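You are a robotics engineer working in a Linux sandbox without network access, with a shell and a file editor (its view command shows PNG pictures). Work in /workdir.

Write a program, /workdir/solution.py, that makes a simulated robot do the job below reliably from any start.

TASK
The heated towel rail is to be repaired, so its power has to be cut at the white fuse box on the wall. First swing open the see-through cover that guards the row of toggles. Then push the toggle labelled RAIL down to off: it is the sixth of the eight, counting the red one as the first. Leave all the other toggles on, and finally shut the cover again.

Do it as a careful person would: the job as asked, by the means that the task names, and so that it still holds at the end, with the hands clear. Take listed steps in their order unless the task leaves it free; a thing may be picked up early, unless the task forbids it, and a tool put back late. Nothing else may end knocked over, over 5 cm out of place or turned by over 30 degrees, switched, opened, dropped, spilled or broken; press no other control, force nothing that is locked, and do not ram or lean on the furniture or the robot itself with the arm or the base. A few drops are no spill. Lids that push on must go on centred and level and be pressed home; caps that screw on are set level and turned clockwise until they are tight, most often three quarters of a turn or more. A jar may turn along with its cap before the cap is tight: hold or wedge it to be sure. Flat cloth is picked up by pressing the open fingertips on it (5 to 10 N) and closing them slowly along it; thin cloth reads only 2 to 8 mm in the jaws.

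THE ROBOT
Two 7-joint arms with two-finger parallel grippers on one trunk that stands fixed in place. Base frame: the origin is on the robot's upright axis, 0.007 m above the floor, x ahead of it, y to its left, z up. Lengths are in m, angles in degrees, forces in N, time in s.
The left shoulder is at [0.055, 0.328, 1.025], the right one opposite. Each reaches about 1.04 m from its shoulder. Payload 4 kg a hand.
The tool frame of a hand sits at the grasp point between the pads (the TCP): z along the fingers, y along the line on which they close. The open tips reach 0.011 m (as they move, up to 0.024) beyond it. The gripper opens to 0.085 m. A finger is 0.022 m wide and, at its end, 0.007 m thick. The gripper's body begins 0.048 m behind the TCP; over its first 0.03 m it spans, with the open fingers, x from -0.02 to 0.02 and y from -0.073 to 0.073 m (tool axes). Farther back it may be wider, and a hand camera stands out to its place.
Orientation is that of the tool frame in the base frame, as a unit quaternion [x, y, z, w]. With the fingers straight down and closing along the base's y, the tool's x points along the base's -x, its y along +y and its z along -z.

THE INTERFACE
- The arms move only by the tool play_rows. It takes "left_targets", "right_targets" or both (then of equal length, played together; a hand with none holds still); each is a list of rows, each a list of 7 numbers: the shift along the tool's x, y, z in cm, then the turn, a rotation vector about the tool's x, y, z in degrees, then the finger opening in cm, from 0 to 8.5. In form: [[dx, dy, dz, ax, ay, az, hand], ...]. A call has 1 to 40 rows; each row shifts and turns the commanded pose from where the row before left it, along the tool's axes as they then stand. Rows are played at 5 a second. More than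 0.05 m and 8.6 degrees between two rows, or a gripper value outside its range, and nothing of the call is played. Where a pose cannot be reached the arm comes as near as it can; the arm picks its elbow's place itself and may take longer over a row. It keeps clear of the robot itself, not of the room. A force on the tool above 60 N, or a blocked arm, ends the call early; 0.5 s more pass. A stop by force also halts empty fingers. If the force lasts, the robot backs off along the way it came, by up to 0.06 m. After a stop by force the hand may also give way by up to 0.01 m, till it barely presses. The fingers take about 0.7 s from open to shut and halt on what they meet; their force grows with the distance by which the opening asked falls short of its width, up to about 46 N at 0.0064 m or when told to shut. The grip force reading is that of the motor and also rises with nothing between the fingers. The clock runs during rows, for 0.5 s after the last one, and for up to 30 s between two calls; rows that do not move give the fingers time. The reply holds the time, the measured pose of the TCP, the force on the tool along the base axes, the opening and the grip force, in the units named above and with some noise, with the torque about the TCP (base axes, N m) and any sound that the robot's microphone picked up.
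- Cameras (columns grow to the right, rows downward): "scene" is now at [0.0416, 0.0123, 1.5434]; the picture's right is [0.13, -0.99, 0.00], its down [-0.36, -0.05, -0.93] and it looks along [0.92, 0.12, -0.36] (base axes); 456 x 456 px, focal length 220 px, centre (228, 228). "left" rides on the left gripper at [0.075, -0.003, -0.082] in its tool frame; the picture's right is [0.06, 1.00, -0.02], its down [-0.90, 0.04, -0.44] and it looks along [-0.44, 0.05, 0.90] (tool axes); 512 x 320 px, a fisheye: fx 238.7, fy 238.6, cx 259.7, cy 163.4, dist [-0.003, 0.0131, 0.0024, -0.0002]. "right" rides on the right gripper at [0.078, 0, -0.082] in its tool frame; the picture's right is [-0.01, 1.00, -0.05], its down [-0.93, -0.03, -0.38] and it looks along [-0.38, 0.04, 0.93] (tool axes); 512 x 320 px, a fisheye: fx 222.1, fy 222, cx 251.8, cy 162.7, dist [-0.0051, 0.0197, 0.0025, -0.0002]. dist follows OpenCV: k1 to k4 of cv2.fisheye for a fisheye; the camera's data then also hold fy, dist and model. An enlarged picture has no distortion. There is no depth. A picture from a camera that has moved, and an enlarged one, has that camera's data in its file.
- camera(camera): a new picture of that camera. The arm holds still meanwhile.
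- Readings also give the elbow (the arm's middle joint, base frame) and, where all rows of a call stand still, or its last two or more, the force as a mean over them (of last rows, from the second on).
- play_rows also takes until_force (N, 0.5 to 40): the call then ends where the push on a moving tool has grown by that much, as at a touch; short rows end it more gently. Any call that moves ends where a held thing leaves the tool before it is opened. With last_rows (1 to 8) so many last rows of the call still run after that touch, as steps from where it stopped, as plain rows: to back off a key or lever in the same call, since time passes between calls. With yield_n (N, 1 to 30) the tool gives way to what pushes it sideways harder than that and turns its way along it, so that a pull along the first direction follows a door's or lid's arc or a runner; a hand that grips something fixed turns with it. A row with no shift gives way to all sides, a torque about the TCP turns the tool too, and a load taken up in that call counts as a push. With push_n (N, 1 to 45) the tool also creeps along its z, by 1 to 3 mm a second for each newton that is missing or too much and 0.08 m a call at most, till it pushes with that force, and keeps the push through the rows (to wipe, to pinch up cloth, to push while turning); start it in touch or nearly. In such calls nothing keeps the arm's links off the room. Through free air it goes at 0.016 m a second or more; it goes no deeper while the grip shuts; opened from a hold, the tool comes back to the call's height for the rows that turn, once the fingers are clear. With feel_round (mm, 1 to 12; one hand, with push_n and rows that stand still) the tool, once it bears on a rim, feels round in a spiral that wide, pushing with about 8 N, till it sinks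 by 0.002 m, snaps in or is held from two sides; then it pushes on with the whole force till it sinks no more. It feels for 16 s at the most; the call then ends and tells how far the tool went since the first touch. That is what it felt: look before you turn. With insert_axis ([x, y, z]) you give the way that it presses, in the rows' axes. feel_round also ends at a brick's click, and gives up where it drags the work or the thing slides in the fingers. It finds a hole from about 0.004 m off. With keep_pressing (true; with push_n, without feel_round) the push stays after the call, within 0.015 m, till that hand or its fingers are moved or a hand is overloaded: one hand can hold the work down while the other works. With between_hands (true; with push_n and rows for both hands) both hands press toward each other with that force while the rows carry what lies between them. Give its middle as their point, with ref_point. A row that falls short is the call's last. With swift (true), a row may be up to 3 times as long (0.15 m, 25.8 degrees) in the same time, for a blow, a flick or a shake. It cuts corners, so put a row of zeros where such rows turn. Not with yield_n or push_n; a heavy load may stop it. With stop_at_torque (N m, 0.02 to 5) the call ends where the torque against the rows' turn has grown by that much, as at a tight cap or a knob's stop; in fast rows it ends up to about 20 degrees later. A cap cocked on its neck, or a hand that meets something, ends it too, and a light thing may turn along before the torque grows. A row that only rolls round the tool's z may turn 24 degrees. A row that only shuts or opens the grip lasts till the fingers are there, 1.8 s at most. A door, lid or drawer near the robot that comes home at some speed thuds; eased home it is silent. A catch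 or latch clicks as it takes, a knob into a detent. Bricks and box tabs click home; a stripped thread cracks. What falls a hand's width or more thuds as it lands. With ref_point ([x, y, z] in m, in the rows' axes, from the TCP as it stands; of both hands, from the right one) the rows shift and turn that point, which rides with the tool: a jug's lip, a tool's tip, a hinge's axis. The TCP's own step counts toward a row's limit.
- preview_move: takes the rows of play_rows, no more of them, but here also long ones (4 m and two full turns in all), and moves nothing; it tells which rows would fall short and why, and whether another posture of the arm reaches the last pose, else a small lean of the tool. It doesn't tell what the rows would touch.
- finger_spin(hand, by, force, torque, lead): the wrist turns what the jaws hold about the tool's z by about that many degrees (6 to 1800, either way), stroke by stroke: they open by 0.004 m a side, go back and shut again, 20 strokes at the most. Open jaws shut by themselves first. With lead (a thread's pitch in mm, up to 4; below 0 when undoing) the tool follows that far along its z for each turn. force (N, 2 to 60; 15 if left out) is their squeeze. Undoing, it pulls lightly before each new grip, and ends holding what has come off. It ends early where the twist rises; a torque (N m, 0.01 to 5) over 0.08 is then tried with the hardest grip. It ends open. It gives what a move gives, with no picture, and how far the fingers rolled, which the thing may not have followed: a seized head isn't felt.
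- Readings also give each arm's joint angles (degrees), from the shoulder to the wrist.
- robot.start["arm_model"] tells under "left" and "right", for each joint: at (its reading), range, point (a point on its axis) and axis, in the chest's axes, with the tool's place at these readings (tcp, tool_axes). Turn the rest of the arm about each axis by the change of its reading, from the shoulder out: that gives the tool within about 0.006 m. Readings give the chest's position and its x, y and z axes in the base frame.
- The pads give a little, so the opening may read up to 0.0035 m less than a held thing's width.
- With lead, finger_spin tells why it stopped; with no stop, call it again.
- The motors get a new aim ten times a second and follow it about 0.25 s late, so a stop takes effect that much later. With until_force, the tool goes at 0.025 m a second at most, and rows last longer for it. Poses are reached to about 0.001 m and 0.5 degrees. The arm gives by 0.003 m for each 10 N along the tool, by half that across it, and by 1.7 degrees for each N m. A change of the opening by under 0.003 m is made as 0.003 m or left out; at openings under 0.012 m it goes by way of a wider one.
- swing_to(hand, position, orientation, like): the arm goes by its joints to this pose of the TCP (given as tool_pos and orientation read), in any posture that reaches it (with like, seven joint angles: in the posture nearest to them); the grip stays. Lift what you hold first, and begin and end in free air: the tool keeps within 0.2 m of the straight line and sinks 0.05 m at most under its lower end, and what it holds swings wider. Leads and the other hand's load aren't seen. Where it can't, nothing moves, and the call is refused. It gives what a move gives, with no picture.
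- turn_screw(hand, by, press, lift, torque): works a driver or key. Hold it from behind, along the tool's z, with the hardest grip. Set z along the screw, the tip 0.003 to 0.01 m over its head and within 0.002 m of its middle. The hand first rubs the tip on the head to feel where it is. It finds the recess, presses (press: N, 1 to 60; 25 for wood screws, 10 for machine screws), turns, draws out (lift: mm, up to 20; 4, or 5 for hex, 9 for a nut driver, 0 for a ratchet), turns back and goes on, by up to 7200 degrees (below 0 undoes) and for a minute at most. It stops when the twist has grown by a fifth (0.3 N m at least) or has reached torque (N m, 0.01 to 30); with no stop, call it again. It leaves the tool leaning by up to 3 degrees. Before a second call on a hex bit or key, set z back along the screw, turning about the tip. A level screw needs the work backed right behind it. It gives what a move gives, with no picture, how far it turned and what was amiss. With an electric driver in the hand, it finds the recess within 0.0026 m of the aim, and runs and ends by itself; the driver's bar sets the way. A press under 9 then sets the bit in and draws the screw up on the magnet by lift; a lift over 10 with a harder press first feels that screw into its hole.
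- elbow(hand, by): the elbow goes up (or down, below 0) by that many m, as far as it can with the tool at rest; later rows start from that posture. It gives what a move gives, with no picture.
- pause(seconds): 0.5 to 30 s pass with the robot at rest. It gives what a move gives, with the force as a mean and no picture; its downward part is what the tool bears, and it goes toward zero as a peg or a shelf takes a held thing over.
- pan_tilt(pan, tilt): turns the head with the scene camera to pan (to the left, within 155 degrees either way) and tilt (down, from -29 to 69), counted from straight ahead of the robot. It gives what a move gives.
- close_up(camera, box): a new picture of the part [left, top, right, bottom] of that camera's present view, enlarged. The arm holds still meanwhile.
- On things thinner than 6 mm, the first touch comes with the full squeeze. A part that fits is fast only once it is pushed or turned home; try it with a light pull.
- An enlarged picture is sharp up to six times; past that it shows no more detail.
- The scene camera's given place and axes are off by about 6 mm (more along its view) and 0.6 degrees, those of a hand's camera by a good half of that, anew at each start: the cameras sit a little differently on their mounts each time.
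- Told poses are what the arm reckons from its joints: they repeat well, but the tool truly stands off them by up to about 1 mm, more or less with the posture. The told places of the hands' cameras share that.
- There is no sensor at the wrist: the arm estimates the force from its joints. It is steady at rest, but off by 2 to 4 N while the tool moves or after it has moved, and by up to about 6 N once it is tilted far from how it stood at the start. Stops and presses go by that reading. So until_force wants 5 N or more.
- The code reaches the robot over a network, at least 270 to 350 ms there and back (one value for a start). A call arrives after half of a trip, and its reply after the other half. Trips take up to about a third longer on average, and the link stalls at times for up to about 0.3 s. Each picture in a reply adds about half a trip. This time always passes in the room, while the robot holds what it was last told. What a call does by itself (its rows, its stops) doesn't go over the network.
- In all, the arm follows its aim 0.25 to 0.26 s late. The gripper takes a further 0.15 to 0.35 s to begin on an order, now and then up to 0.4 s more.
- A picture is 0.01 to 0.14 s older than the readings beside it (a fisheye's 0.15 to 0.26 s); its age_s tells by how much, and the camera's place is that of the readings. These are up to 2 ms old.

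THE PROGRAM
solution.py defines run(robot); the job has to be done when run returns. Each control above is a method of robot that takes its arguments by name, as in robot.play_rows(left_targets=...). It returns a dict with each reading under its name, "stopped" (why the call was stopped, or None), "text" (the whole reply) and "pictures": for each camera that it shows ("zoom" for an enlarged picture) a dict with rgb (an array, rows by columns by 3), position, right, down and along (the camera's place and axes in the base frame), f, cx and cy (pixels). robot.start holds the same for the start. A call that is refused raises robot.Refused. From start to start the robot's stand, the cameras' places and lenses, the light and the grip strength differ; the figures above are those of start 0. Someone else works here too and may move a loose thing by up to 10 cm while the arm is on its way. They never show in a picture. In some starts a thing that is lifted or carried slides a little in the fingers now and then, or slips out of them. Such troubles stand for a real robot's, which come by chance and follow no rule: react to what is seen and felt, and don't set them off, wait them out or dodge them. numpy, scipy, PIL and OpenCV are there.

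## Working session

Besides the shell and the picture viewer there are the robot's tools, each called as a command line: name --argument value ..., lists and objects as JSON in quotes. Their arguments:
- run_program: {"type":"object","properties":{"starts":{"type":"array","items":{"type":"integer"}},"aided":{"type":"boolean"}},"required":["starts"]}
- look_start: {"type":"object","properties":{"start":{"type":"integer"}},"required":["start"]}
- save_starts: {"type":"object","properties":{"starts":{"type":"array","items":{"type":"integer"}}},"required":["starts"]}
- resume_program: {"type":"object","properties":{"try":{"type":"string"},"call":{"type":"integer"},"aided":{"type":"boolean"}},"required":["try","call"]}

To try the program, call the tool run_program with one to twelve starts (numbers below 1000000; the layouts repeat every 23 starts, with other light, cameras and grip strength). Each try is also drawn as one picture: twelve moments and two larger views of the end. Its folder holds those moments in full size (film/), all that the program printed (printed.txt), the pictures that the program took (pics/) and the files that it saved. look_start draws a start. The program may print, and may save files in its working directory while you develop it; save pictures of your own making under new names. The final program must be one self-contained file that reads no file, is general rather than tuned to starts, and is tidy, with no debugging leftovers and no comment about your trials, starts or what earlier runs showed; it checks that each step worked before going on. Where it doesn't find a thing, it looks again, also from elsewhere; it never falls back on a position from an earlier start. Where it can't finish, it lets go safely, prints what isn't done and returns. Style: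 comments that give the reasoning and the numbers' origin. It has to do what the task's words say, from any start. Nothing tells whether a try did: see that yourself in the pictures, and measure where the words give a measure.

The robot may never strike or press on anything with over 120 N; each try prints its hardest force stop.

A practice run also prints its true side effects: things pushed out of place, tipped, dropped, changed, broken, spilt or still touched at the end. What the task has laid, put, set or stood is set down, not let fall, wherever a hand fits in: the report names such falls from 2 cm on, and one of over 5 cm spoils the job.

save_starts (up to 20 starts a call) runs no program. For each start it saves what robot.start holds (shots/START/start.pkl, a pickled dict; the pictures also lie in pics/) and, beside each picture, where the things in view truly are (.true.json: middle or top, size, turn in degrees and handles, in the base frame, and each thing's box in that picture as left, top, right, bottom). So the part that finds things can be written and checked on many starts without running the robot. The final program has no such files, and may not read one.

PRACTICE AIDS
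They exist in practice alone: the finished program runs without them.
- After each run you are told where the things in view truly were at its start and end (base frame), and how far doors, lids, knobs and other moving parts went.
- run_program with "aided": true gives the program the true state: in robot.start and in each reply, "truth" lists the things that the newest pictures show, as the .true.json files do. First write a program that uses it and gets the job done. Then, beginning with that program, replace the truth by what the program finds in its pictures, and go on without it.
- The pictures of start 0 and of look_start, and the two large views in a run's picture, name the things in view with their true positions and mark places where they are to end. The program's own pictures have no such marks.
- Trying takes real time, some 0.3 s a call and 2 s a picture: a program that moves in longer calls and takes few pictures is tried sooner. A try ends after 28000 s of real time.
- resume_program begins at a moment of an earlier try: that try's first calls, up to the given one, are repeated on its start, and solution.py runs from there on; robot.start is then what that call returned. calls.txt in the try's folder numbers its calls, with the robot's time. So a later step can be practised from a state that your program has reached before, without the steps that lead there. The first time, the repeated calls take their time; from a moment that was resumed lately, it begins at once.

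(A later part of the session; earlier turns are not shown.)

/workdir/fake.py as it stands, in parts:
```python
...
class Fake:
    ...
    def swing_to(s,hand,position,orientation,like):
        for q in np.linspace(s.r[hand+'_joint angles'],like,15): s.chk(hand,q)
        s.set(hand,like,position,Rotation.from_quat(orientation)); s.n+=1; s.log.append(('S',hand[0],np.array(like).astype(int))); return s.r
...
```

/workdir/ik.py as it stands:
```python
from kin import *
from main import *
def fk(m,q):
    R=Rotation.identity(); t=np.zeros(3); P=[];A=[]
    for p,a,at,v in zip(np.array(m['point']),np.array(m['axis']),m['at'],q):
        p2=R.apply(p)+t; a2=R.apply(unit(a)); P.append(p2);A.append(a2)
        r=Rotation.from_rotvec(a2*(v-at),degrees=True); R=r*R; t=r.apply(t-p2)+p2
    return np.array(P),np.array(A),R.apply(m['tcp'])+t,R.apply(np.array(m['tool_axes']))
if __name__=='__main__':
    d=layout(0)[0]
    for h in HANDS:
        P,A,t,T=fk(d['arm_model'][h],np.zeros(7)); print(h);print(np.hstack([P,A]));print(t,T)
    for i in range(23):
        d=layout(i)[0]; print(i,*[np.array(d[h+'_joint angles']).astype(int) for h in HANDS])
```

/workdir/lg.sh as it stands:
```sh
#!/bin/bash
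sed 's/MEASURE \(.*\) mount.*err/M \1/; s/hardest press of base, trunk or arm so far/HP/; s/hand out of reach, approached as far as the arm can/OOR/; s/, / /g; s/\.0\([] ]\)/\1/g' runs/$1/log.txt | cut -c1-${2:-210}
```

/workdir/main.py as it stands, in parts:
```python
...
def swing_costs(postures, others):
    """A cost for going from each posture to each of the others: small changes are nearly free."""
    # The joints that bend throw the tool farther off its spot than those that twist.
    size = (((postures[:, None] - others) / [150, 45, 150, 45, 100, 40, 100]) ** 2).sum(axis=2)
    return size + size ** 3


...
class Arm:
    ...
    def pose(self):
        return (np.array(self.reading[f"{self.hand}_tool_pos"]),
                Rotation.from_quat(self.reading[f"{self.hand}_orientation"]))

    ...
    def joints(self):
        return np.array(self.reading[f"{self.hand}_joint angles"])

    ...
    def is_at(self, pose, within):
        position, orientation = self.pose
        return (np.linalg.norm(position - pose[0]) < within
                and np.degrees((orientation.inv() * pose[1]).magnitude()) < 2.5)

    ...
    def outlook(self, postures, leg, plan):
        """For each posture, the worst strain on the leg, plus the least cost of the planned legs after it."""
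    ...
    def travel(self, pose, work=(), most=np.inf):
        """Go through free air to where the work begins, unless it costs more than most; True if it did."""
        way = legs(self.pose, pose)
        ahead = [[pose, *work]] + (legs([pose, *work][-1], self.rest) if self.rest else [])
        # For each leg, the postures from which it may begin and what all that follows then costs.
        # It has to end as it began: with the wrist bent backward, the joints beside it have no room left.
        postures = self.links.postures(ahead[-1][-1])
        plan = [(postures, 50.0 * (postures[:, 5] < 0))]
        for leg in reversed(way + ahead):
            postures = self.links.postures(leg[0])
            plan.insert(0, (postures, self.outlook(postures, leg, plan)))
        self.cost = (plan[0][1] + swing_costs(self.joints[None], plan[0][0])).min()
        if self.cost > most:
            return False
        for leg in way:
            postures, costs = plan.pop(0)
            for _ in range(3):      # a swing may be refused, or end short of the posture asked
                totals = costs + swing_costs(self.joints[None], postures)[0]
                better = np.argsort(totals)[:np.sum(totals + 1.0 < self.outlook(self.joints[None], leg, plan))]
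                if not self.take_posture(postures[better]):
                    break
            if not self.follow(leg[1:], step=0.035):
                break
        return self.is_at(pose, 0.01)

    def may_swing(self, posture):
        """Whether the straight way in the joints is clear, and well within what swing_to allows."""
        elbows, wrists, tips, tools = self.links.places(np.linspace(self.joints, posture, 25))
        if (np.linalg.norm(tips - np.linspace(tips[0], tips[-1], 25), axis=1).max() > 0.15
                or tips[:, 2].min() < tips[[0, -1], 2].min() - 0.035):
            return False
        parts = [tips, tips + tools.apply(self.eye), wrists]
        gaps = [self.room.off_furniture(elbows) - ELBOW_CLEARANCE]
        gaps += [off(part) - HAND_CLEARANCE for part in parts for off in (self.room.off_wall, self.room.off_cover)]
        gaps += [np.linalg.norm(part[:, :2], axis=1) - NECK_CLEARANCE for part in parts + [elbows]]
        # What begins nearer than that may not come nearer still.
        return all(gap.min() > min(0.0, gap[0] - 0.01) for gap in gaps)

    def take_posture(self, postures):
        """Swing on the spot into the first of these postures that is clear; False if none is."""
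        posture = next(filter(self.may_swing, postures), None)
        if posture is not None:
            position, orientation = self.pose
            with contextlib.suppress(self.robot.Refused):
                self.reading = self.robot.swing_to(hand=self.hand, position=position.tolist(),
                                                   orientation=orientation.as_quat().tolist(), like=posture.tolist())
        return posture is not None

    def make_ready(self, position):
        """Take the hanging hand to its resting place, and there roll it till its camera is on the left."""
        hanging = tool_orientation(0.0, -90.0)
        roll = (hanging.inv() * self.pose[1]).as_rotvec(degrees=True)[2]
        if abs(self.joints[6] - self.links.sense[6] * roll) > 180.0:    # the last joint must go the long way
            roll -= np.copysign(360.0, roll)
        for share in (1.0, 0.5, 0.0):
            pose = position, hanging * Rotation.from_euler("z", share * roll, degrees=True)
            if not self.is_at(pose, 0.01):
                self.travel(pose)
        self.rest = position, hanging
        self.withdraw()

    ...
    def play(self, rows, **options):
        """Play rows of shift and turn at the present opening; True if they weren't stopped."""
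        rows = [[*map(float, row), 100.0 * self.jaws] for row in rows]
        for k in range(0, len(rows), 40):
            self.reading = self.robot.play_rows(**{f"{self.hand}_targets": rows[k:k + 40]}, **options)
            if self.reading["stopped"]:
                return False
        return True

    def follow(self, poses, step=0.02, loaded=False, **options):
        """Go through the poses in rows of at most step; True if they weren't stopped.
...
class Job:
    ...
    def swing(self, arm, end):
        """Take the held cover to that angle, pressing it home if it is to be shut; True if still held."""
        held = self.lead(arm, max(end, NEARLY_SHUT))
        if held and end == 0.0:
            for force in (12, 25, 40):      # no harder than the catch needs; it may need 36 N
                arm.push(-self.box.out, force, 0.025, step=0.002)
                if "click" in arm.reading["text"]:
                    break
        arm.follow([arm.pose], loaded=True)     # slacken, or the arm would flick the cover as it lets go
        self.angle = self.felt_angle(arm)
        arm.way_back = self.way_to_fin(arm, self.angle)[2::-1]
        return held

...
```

run_program --starts '[17,18,8,13]' --aided true

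```text
start 17: the program ran to its end; ended at 202 s after 107 calls; force stops 0; side effects: none; picture: runs/016_start17/film.png
truly, at the start (base frame, m): fuse box cover middle [0.661, 0.671, 1.52], turned to 0.0 degrees (shut 0.0, open 110.0); shoe dryer timer middle [0.507, 0.31, 0.821], turned to 0.0 degrees (shut 0.0, open 180.0); wind-up torch switch middle [0.617, 0.313, 0.862], slid to 0.0 (shut 0.0, open 0.015); wind-up torch middle [0.666, 0.314, 0.834], turned -89.0 degrees; key safe door middle [0.663, 0.216, 1.412], turned to 0.0 degrees (shut 0.0, open 110.0); torch crank middle [0.714, 0.315, 0.874], turned to -0.0 degrees (shut 0.0, open 360.0)
truly, at the end (base frame, m): fuse box cover middle [0.661, 0.671, 1.52], turned to -0.0 degrees (shut 0.0, open 110.0); towel rail breaker middle [0.676, 0.599, 1.493], slid to -0.0 (shut 0.0, open 0.015); shoe dryer timer middle [0.507, 0.31, 0.821], turned to 0.0 degrees (shut 0.0, open 180.0); wind-up torch switch middle [0.617, 0.313, 0.862], slid to 0.0 (shut 0.0, open 0.015); wind-up torch middle [0.666, 0.314, 0.834], turned -89.0 degrees; key safe door middle [0.663, 0.216, 1.412], turned to 0.0 degrees (shut 0.0, open 110.0); torch crank middle [0.714, 0.315, 0.874], turned to -0.0 degrees (shut 0.0, open 360.0)
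truly, parts that move: fuse box cover turns from 0 (shut) to 110 (open) degrees: 0 at the start, 0 to 90.8 on the way, -0 at the end; shoe dryer timer turns from 0 (shut) to 180 (open) degrees: 0 at the start, 0 to 0 on the way, 0 at the end; wind-up torch switch slides from 0 (shut) to 15 (open) mm: 0 at the start, 0 to 0 on the way, 0 at the end; key safe door turns from 0 (shut) to 110 (open) degrees: 0 at the start, 0 to 0 on the way, 0 at the end; torch crank turns from 0 (shut) to 360 (open) degrees: -0 at the start, -0 to -0 on the way, -0 at the end; towel rail breaker slides from 0 (shut) to 15 (open) mm: 14.9 at the start, -0 to 14.9 on the way, -0 at the end; boiler breaker slides from 0 (shut) to 15 (open) mm: 14.9 at the start, 14.9 to 14.9 on the way, 14.9 at the end; store sockets breaker slides from 0 (shut) to 15 (open) mm: 14.9 at the start, 14.9 to 14.9 on the way, 14.9 at the end
Done: RAIL is off and the cover is shut.

start 18: the program ran to its end; ended at 457 s after 242 calls; force stops 0; side effects: none; picture: runs/016_start18/film.png
truly, at the start (base frame, m): fuse box cover middle [0.763, -0.159, 1.353], turned to 16.4 degrees (shut 0.0, open 110.0); key safe door middle [0.517, -0.492, 1.258], turned to 0.0 degrees (shut 0.0, open 110.0); shoe dryer timer middle [0.477, -0.335, 0.734], turned to 0.0 degrees (shut 0.0, open 180.0); torch crank middle [0.611, -0.462, 0.781], turned to 0.0 degrees (shut 0.0, open 360.0); wind-up torch middle [0.58, -0.433, 0.745], turned -133.0 degrees
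truly, at the end (base frame, m): fuse box cover middle [0.799, -0.205, 1.353], turned to -0.0 degrees (shut 0.0, open 110.0); towel rail breaker middle [0.764, -0.259, 1.329], slid to -0.0 (shut 0.0, open 0.013); key safe door middle [0.517, -0.492, 1.258], turned to 0.0 degrees (shut 0.0, open 110.0); key safe middle wheel middle [0.515, -0.488, 1.379], turned to 0.0 degrees (shut 0.0, open 324.0); key safe left wheel middle [0.561, -0.44, 1.379], turned to 0.0 degrees (shut 0.0, open 324.0); key safe right wheel middle [0.47, -0.536, 1.379], turned to 0.0 degrees (shut 0.0, open 324.0); boiler breaker middle [0.702, -0.325, 1.342], slid to 0.0132 (shut 0.0, open 0.013); shoe dryer timer middle [0.477, -0.335, 0.734], turned to 0.0 degrees (shut 0.0, open 180.0); store sockets breaker middle [0.733, -0.292, 1.342], slid to 0.0132 (shut 0.0, open 0.013); torch crank middle [0.611, -0.462, 0.781], turned to 0.0 degrees (shut 0.0, open 360.0); wind-up torch middle [0.58, -0.433, 0.745], turned -133.0 degrees
truly, parts that move: fuse box cover turns from 0 (shut) to 110 (open) degrees: 16.4 at the start, -0 to 94.4 on the way, -0 at the end; key safe door turns from 0 (shut) to 110 (open) degrees: 0 at the start, 0 to 0 on the way, 0 at the end; shoe dryer timer turns from 0 (shut) to 180 (open) degrees: 0 at the start, 0 to 0 on the way, 0 at the end; torch crank turns from 0 (shut) to 360 (open) degrees: 0 at the start, 0 to 0 on the way, 0 at the end; towel rail breaker slides from 0 (shut) to 13 (open) mm: 13.2 at the start, -0 to 13.2 on the way, -0 at the end; boiler breaker slides from 0 (shut) to 13 (open) mm: 13.2 at the start, 13.2 to 13.2 on the way, 13.2 at the end; store sockets breaker slides from 0 (shut) to 13 (open) mm: 13.2 at the start, 13.2 to 13.2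 on the way, 13.2 at the end; lights breaker slides from 0 (shut) to 13 (open) mm: 13.2 at the start, 13.2 to 13.2 on the way, 13.2 at the end
Done: RAIL is off and the cover is shut.

start 8: the program ran to its end; ended at 294 s after 167 calls; force stops 0; side effects: none; picture: runs/016_start8/film.png
truly, at the start (base frame, m): fuse box cover middle [0.908, -0.102, 1.472], turned to 0.0 degrees (shut 0.0, open 110.0); key safe door middle [0.566, -0.375, 1.369], turned to 0.0 degrees (shut 0.0, open 110.0); wind-up torch switch middle [0.612, -0.283, 0.839], slid to 0.0 (shut 0.0, open 0.014); shoe dryer timer middle [0.544, -0.201, 0.799], turned to 0.0 degrees (shut 0.0, open 180.0); key safe right wheel middle [0.51, -0.417, 1.501], turned to 0.0 degrees (shut 0.0, open 324.0); torch crank middle [0.671, -0.355, 0.85], turned to -0.0 degrees (shut 0.0, open 360.0); wind-up torch middle [0.642, -0.319, 0.812], turned -140.0 degrees; key safe middle wheel middle [0.565, -0.371, 1.501], turned to 0.0 degrees (shut 0.0, open 324.0); key safe left wheel middle [0.62, -0.325, 1.501], turned to 0.0 degrees (shut 0.0, open 324.0)
truly, at the end (base frame, m): fuse box cover middle [0.908, -0.102, 1.472], turned to -0.0 degrees (shut 0.0, open 110.0); towel rail breaker middle [0.864, -0.156, 1.446], slid to -0.0 (shut 0.0, open 0.014); key safe door middle [0.566, -0.375, 1.369], turned to 0.0 degrees (shut 0.0, open 110.0); shoe dryer timer middle [0.544, -0.201, 0.799], turned to 0.0 degrees (shut 0.0, open 180.0); wind-up torch switch middle [0.612, -0.283, 0.839], slid to 0.0 (shut 0.0, open 0.014); wind-up torch middle [0.642, -0.319, 0.812], turned -140.0 degrees; torch crank middle [0.671, -0.355, 0.85], turned to -0.0 degrees (shut 0.0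, open 360.0)
truly, parts that move: fuse box cover turns from 0 (shut) to 110 (open) degrees: 0 at the start, 0 to 92.1 on the way, -0 at the end; key safe door turns from 0 (shut) to 110 (open) degrees: 0 at the start, 0 to 0 on the way, 0 at the end; wind-up torch switch slides from 0 (shut) to 14 (open) mm: 0 at the start, 0 to 0 on the way, 0 at the end; shoe dryer timer turns from 0 (shut) to 180 (open) degrees: 0 at the start, 0 to 0 on the way, 0 at the end; key safe right wheel turns from 0 (shut) to 324 (open) degrees: 0 at the start, 0 to 0 on the way, 0 at the end; torch crank turns from 0 (shut) to 360 (open) degrees: -0 at the start, -0 to -0 on the way, -0 at the end; key safe middle wheel turns from 0 (shut) to 324 (open) degrees: 0 at the start, 0 to 0 on the way, 0 at the end; key safe left wheel turns from 0 (shut) to 324 (open) degrees: 0 at the start, 0 to 0 on the way, 0 at the end
Done: RAIL is off and the cover is shut.

start 13: the program ran to its end; ended at 201 s after 114 calls; force stops 0; side effects: none; picture: runs/016_start13/film.png
truly, at the start (base frame, m): fuse box cover middle [0.859, -0.086, 1.358], turned to 15.3 degrees (shut 0.0, open 110.0); key safe door middle [0.572, -0.384, 1.263], turned to 0.0 degrees (shut 0.0, open 110.0); key safe middle wheel middle [0.571, -0.38, 1.385], turned to 0.0 degrees (shut 0.0, open 324.0); key safe left wheel middle [0.622, -0.338, 1.385], turned to 0.0 degrees (shut 0.0, open 324.0); shoe dryer timer middle [0.552, -0.223, 0.738], turned to 0.0 degrees (shut 0.0, open 180.0)
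truly, at the end (base frame, m): fuse box cover middle [0.888, -0.133, 1.358], turned to -0.0 degrees (shut 0.0, open 110.0); towel rail breaker middle [0.847, -0.182, 1.335], slid to -0.0 (shut 0.0, open 0.013); key safe door middle [0.572, -0.384, 1.263], turned to 0.0 degrees (shut 0.0, open 110.0); key safe middle wheel middle [0.571, -0.38, 1.385], turned to 0.0 degrees (shut 0.0, open 324.0); key safe left wheel middle [0.622, -0.338, 1.385], turned to 0.0 degrees (shut 0.0, open 324.0); shoe dryer timer middle [0.552, -0.223, 0.738], turned to 0.0 degrees (shut 0.0, open 180.0)
truly, parts that move: fuse box cover turns from 0 (shut) to 110 (open) degrees: 15.3 at the start, -0 to 94.5 on the way, -0 at the end; key safe door turns from 0 (shut) to 110 (open) degrees: 0 at the start, 0 to 0 on the way, 0 at the end; key safe middle wheel turns from 0 (shut) to 324 (open) degrees: 0 at the start, 0 to 0 on the way, 0 at the end; key safe left wheel turns from 0 (shut) to 324 (open) degrees: 0 at the start, 0 to 0 on the way, 0 at the end; shoe dryer timer turns from 0 (shut) to 180 (open) degrees: 0 at the start, 0 to 0 on the way, 0 at the end; towel rail breaker slides from 0 (shut) to 13 (open) mm: 13.2 at the start, -0 to 13.2 on the way, -0 at the end; laundry breaker slides from 0 (shut) to 13 (open) mm: 13.2 at the start, 13.2 to 13.2 on the way, 13.2 at the end; bench sockets breaker slides from 0 (shut) to 13 (open) mm: 13.2 at the start, 13.2 to 13.2 on the way, 13.2 at the end
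Done: RAIL is off and the cover is shut.
```

```bash
cd /workdir && python3 st.py 016; python3 slip.py 016
```

```text
13(L13) t 199.9 sw 5 dq [6, 7] ref 0 tf 0 oor 0 mg 17 el 541 F 8 M TTTTT take TT sw TT push T clk 1 cov ('-0.3', '0.77') tog 0.68 [-1.7, -0.6, 0.0]
17(L17) t 200.3 sw 0 dq [] ref 0 tf 0 oor 0 mg 17 el 573 F 9 M TTTTT take TT sw TT push T clk 1 cov ('-0.6', '0.74') tog 0.62 [-0.0, 0.1, -0.7]
18(L18) t 455.6 sw 28 dq [7, 7] ref 0 tf 0 oor 5 mg 0 el 672 F 11 M TTTTT take TTTTTTT sw TFFFFFT push T clk 1 cov ('-0.3', '0.79') tog 0.60 [-0.6, -2.6, 0.6]
8(L8) t 293.4 sw 16 dq [6, 7] ref 0 tf 0 oor 0 mg 12 el 164 F 8 M TTTTTTTTT take TT sw TT push T clk 1 cov ('-0.3', '0.64') tog 0.63 [-1.8, -0.1, -0.3]
016:13 l 15/7 (-6,17) | 35/34 (-5,18) r-2 t-1 | 55/63 (-4,19) r1 t-1 | 74/89 (-4,19) r-3 t-2 | 94/103 (-4,19) r-2 t-2
016:13 l 94/105 (-5,16) | 71/89 (-5,18) r2 t2 | 48/55 (-7,16) r-6 t2 | 26/20 (-9,16) r-2 t1 | 3/-4 (-11,15) r1 t1 | -0/-7 (-11,15) r1 t3
016:17 l 0/-5 (-8,16) | 3/-4 (-8,15) r2 t-1 | 23/22 (-5,15) r3 t-2 | 46/66 (-2,16) r3 t-4 | 69/85 (-1,17) r-2 t-5 | 91/103 (-0,17) r3 t-8
016:17 l 90/107 (-2,17) | 69/87 (-3,17) r-4 t2 | 47/68 (-4,17) r-1 t1 | 25/26 (-6,17) r-5 t-1 | 3/-4 (-7,17) r-4 t-1 | -0/-7 (-7,16) r-3 t3
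016:18 l 16/-5 (-6,17) | 36/15 (-5,17) r-4 t-3 | 55/43 (-4,18) r-1 t-4 | 74/73 (-2,18) r-7 t-4 | 94/97 (-2,19) r-0 t-5
016:18 l 94/100 (-3,17) | 72/73 (-4,18) r6 t4 | 48/34 (-6,18) r5 t3 | 25/3 (-7,19) r3 t3 | 14/-5 (-8,19) r3 t2
016:18 l 26/4 (-7,18) | 14/-4 (-8,18) r2 t-1
016:18 l 26/4 (-8,17) | 14/-5 (-8,18) r-2 t1
016:18 l 26/3 (-6,16) | 15/-5 (-7,16) r0 t-2
016:18 l 26/3 (-7,15) | 15/-4 (-9,16) r2 t-3
016:18 l 26/3 (-6,17) | 3/-5 (-6,18) r-1 t0 | -0/-6 (-6,17) r0 t4
016:8 l 0/9 (-7,18) | 3/8 (-6,18) r-2 t1 | 23/19 (-6,18) r-2 t1 | 46/53 (-5,19) r-2 t-1 | 69/86 (-5,18) r-2 t-1 | 92/106 (-5,18) r-2 t-1
016:8 l 92/107 (-5,16) | 69/87 (-5,17) r1 t3 | 47/57 (-6,18) r4 t2 | 25/22 (-7,18) r-1 t3 | 2/8 (-6,18) r3 t2 | -0/5 (-6,18) r3 t4
```

```bash
cd /workdir && ./lg.sh 016_start18 420 | sed -n '/TOGGLE/,$p' | sed 's/F \[[^]]*\] w [0-9.]* //' | head -48 | cut -c1-330; ./lg.sh 016_start18 150 | sed 's/F \[[^]]*\] w [0-9.]* //' | grep -B9 -A3 "^TAKE" | tail -14
```

```text
TOGGLE 0.77 0.60 0.98 1.04 0.94 -0.86 0.77 0.65
   l 4  t 191.8 [60.8 682.1 -238] q [106 13 137 103 -27 72 -48] el [429 890 83] 94.4 -0.0
   l 4  t 193.5 [13.2 646.3 -158] q [110 12 151 102 -48 70 -26] el [422 901 86] 94.4 -0.0
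  S l t 195.9 [13 646 -158] q [80 19 134 103 -58 82 -18] dq 5 el [421 821 69] 94.4
   l 4  t 197.6 [-35.1 611.2 -78.3] q [82 8 131 103 -75 76 -2] el [373 887 91] 94.4 -0.0
   l 4  t 199.2 [-81.8 574.5 -1.4] q [91 -9 125 101 -90 66 18] el [282 984 92] 94.4 -0.0
TRAVEL ok left 7.4 2.4s
   l 5  t 201.1 [-60 484.1 1.2] q [104 -12 121 99 -92 51 20] el [253 983 87] 94.4 -0.0
COVER left 0.2s 94.3 true 94.4 score 0.74 next 0.47
   l 13 10 t 206.1 [-48.3 421.7 -0.9] q [116 -18 120 94 -89 41 20] el [208 978 76] 94.4 -0.0
   l 1 10 t 207.4 [-47.5 422.1 -0] q [115 -17 120 95 -90 41 21] el [211 978 77] 94.3 -0.0
   l 1  t 209.7 [-47.1 421.9 -0.5] q [115 -17 120 95 -90 41 21] el [210 979 77] 94.3 -0.0
TAKE left True
   l 10  t 212.6 [106 410 -0.5] q [107 5 118 109 -107 56 20] el [379 917 94] 72.1 -0.0
   l 10  t 215.5 [247.9 330.9 -0.4] q [125 -9 104 104 -104 37 28] el [276 949 92] 48.3 -0.0
   l 10  t 218.5 [346.1 202.3 -0.4] q [164 -30 113 85 -89 15 27] el [162 827 39] 25.2 -0.0
   l 10  t 220.6 [375.5 131 -0.3] q [175 -48 93 75 -77 -12 37] el [105 724 -48] 14.2 -0 left OOR: row 5 (row 5: joint 1 at its end (1 is at the should
   l 4  t 222.5 [340.9 205.4 -0.6] q [166 -65 65 79 -109 -27 87] el [9 729 -154] 26 -0.0
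SWING left 0 False felt 26.2 true 26.0
   l 1  t 224.2 [339.6 205.6 0.6] q [166 -65 65 79 -109 -27 87] el [8 729 -154] 26.2 -0.0
   l 14  t 227.9 [283.9 354 -0.3] q [123 -33 73 107 -106 7 48] el [102 985 26] 26.2 -0.0
  S l t 230.5 [284 354 0] q [115 -19 81 107 -99 25 31] dq 2 el [201 988 73] 26.2
   l 3  t 232.4 [248.7 426.5 -63] q [68 -14 44 110 -61 26 -20] el [287 1050 83] 26.2 -0.0
   l 4  t 234.1 [214.7 499.5 -128.3] q [40 -15 24 108 -31 40 -57] el [340 1068 82] 26.2 -0.0
   l 3  t 235.7 [178.2 571.8 -189] q [29 -13 19 105 -16 55 -74] el [358 1054 84] 26.2 -0.0
   l 3  t 237.2 [143.3 645.1 -254.5] q [23 -8 18 104 -7 67 -83] el [355 1013 93] 26.2 -0.0
   l 4  t 239 [108.9 716.2 -317.7] q [19 1 21 104 0 74 -87] el [330 946 96] 26.2 -0.0
TRAVEL ok left 1.1 0.5s
COVER scene 0.2s 26.2 true 26.2 score 0.65 next 0.29
   l 3  t 243.7 [144 642.7 -253.3] q [22 -7 17 103 -7 67 -83] el [355 1009 93] 26.2 -0.0
   l 4  t 245.3 [179.1 571.6 -190.8] q [30 -13 19 105 -16 55 -74] el [357 1054 85] 26.2 -0.0
   l 4  t 247 [212.2 499.8 -127.5] q [38 -15 23 108 -32 40 -55] el [342 1067 82] 26.2 -0.0
   l 4  t 248.6 [248.1 426.5 -63.5] q [68 -14 45 110 -61 27 -20] el [287 1049 83] 26.2 -0.0
   l 4  t 250.7 [284.3 354.2 -0.6] q [110 -11 86 107 -101 37 27] el [262 973 90] 26.2 -0.0
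TRAVEL ok left 8.8 1.9s
   l 5  t 252.5 [319.2 267.1 0.7] q [148 -23 105 95 -97 21 32] el [178 896 63] 26.2 -0.0
   l 14 10 t 256.1 [343.2 208 -0.2] q [162 -30 110 86 -90 14 30] el [155 833 39] 26.2 -0.0
   l 1  t 258 [343.4 208 -0] q [162 -30 110 86 -89 14 29] el [157 833 39] 26.2 -0.0
TAKE left True
   l 10  t 260.4 [375.4 131.7 -0.1] q [175 -47 94 75 -77 -12 35] el [109 727 -42] 14.4 -0 left OOR: row 6 (row 6: joint 1 at its end (1 is at the should
   l 4  t 262.3 [341 205.9 -0.3] q [165 -63 66 79 -109 -25 86] el [11 734 -144] 26.2 -0.0
SWING left 0 False felt 26.2 true 26.2
   l 1  t 264.4 [340.6 206.3 -0.4] q [165 -63 66 79 -109 -25 86] el [10 735 -145] 26.3 -0.0
   l 14  t 268.1 [281.8 355.4 0.7] q [123 -34 72 107 -107 5 50] el [98 987 24] 26.3 -0.0
  S l t 270.7 [281 355 0] q [114 -19 80 107 -98 25 31] dq 3 el [202 989 74] 26.3
   l 4  t 272.5 [247.7 427.7 -62.8] q [67 -15 43 110 -60 26 -21] el [289 1052 82] 26.3 -0.0
   l 4  t 274.3 [212.5 500.7 -126.5] q [39 -15 23 108 -31 40 -57] el [341 1067 81] 26.3 -0.0
   l 3  t 275.9 [177.4 572.4 -190.1] q [29 -13 19 105 -16 55 -74] el [359 1053 86] 26.3 -0.0
--
   l 4  t 410 [144 643.7 -253.8] q [17 -7 13 103 -8 67 -82] el [359 1007 93] 26.6 -0.0
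   l 4  t 411.7 [178.8 572.3 -190.1] q [24 -13 15 105 -18 55 -73] el [366 1050 85] 26.6 -0.0
   l 4  t 413.4 [212.8 501.2 -127.2] q [33 -14 20 108 -35 42 -53] el [352 1063 83] 26.6 -0.0
   l 4  t 415.2 [248 427.9 -63.6] q [57 -12 37 110 -66 31 -16] el [311 1042 87] 26.6 -0.0
   l 3  t 417 [283.4 355.6 0.1] q [67 0 54 106 -104 50 21] el [336 943 97] 26.6 -0.0
TRAVEL ok left 8.8 2.0s
   l 5  t 418.9 [317.1 268.3 0.1] q [64 14 52 95 -111 55 17] el [372 845 82] 26.6 -0.0
   l 14 10 t 422.5 [343.4 209.5 -0.1] q [62 22 50 86 -115 56 13] el [389 786 61] 26.6 -0.0
   l 1  t 425.4 [343.7 209.2 -0.5] q [61 22 50 86 -114 57 12] el [388 785 60] 26.5 -0.0
TAKE left True
   l 10  t 428.5 [396.7 51.5 -0.5] q [68 39 51 61 -117 25 -2] el [453 692 -6] 2.6 -0.0
   l 23 12 t 431.9 [397.8 32.9 -0.2] q [65 41 50 56 -112 24 -9] el [447 675 -18] -0 -0 heard: click stopped in row 13 (left hand):
KEYS [("left joints allow a turn about the tool's z of" [250 -270]) ('heard' 'click') ('stopped in row 13 (left hand)' "the force on the tool changed 
```

```bash
cd /workdir && grep -h "out of reach" runs/0*/log.txt | grep -o "[a-z]* hand out of.*" | cut -c1-200 | sed 's/[0-9]\+/N/g' | sort | uniq -c | sort -rn | head -5; python3 - <<'E'
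s=open('/workdir/main.py').read()
a=s.index('        for leg in way:\n'); b=s.index('    def may_swing(self')
s=s[:a]+'''        for k, leg in enumerate(way):
            self.settle(leg, plan[k:])
            if not self.follow(leg[1:], step=0.035):
                return False
        if work:
            self.settle(ahead[0], plan[len(way):])
        return self.is_at(pose, 0.01)

    def settle(self, leg, plan):
        """Swing on the spot into a posture that suits the leg, if that is clearly better than staying."""
        postures, costs = plan[0]
        for _ in range(3):      # a swing may be refused, or end short of the posture asked
            totals = costs + swing_costs(self.joints[None], postures)[0]
            better = np.argsort(totals)[:np.sum(totals + 1.0 < self.outlook(self.joints[None], leg, plan[1:]))]
            posture = next(filter(self.may_swing, postures[better]), None)
            if posture is None:
                return
            with contextlib.suppress(self.robot.Refused):
                self.reading = self.robot.swing_to(hand=self.hand, position=leg[0][0].tolist(),
                                                   orientation=leg[0][1].as_quat().tolist(), like=posture.tolist())

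'''+s[b:]
a=s.index('    def take_posture('); b=s.index('    def make_ready(')
s=s[:a]+s[b:]
s=s.replace('''True if they weren't stopped."""
        rows = [[''','''True if they weren't cut short."""
        rows = [[''').replace('''            if self.reading["stopped"]:
                return False
        return True''','''            if self.reading["stopped"] or "out of reach" in self.reading["text"]:
                return False
        return True''')
s=s.replace('''        arm.follow([arm.pose], loaded=True)     # slacken, or the arm would flick the cover as it lets go
''','''        if arm.aim and np.linalg.norm(arm.aim[0] - arm.pose[0]) < 0.02:
            arm.follow([arm.pose], loaded=True)     # slacken, or the arm would flick the cover as it lets go
''')
open('/workdir/main.py','w').write(s)
E
OMP_NUM_THREADS=1 python3 fake.py
```

```text
     11 left hand out of reach, approached as far as the arm can: row N (row N: joint N, N at its end (N is at the sho hardest press of base, trunk or arm so far: N N
      5 left hand out of reach, approached as far as the arm can: row N (row N: joint N at its end (N is at the should
      2 left hand out of reach, approached as far as the arm can: row N (row N: the arm would meet the other arm; shor
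      1 left hand out of reach, approached as far as the arm can: row N (row N: the arm would meet the robot's body; s
      1 left hand out of reach, approached as far as the arm can: row N (row N: the arm would meet the robot's body;
gaps: boiler safe arms neck cover
0 ok sw0 [4, 0] mg27 q6:8 el0.61 j17 [526 102 395 197 153] l0 l0 l1 l1 L1 L1 L1 33s
1 ok sw6 [4, 0] mg13 q6:12 el0.59 j21 [493  98 370 196 156] l0 l2 l1 l0 L1 L1 L1 34s
2 ok sw8 [4, 4] mg15 q6:29 el0.39 j16 [140 101 263 147 137] l1 l1 l1 l0 r1 r1 r1 r1 L2 R1 L1 R4 51s
3 ok sw8 [4, 0] mg4 q6:11 el0.60 j18 [506  96 368 262 158] l0 l4 l12 l18 L2 L1 L1 36s
4 ok sw20 [4, 4] mg4 q6:24 el0.34 j14 [101  74 173 160 136] l1 l1 l1 l0 r10 r9 r5 r4 L1 R9 L1 45s
5 ok sw3 [4, 0] mg13 q6:17 el0.61 j25 [509  99 398 199 156] l0 l3 l1 l0 L1 L1 L1 30s
6 ok sw6 [4, 0] mg20 q6:16 el0.51 j19 [480  99 390 203 142] l0 l0 l0 l0 L1 L1 L1 32s
7 ok sw5 [4, 4] mg12 q6:27 el0.40 j15 [111  97 191 166 138] l1 l1 l1 l0 r1 r1 r0 r0 L1 R1 L1 R4 48s
8 ok sw15 [4, 4] mg4 q6:14 el0.36 j14 [104 101 242 188 155] l1 l1 l1 l0 r2 r3 r1 r1 L1 R2 L1 46s
9 ok sw4 [4, 4] mg17 q6:19 el0.43 j19 [234  92 227 159 156] l1 l1 l1 l1 r1 r1 r1 r1 R6 L1 R1 L1 R5 52s
10 ok sw5 [4, 0] mg13 q6:8 el0.55 j14 [446  99 340 198 133] l0 l5 l2 l0 L1 L1 L1 34s
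11 ok sw6 [4, 4] mg18 q6:15 el0.46 j23 [110  97 254 159 156] l1 l1 l1 l1 r1 r1 r1 r1 R4 L1 R1 L1 R3 53s
12 ok sw0 [4, 0] mg23 q6:10 el0.57 j14 [560 106 413 207 146] l1 l1 l1 l0 L1 L1 L1 33s
13 ok sw7 [4, 0] mg18 q6:16 el0.56 j17 [516 100 383 196 138] l0 l3 l1 l0 L1 L1 L1 33s
14 ok sw5 [4, 4] mg18 q6:17 el0.39 j19 [151  91 215 179 155] l1 l1 l1 l1 r0 r1 r1 r0 R3 L1 R1 L2 R2 54s
15 ok sw6 [4, 0] mg19 q6:10 el0.59 j10 [519 101 397 198 146] l0 l0 l1 l0 L1 L1 L2 28s
16 ok sw0 [4, 0] mg16 q6:26 el0.39 j13 [364 109 600 322 112] l2 l1 l1 l1 L2 L1 L2 32s
17 ok sw0 [4, 0] mg16 q6:22 el0.44 j14 [377 109 599 334 107] l1 l1 l1 l1 L1 L1 L1 30s
18 ok sw12 [4, 0] mg11 q6:1 el0.63 j29 [514 100 252 168 157] l0 l0 l3 l8 L1 L6 L6 34s
19 ok sw5 [4, 4] mg9 q6:21 el0.34 j15 [113  87 214 189 155] l1 l1 l1 l0 r1 r1 r1 r1 R4 L2 R2 L1 R4 31s
20 ok sw0 [4, 0] mg17 q6:17 el0.58 j18 [563 108 450 275 143] l1 l1 l1 l1 L1 L1 L1 33s
21 ok sw8 [4, 4] mg10 q6:28 el0.34 j15 [123  95 227 189 137] l1 l1 l1 l0 r1 r2 r1 r1 L2 R2 L2 R4 28s
22 ok sw0 [4, 0] mg24 q6:13 el0.58 j16 [565 110 427 216 140] l1 l1 l1 l1 L1 L1 L1 32s
```

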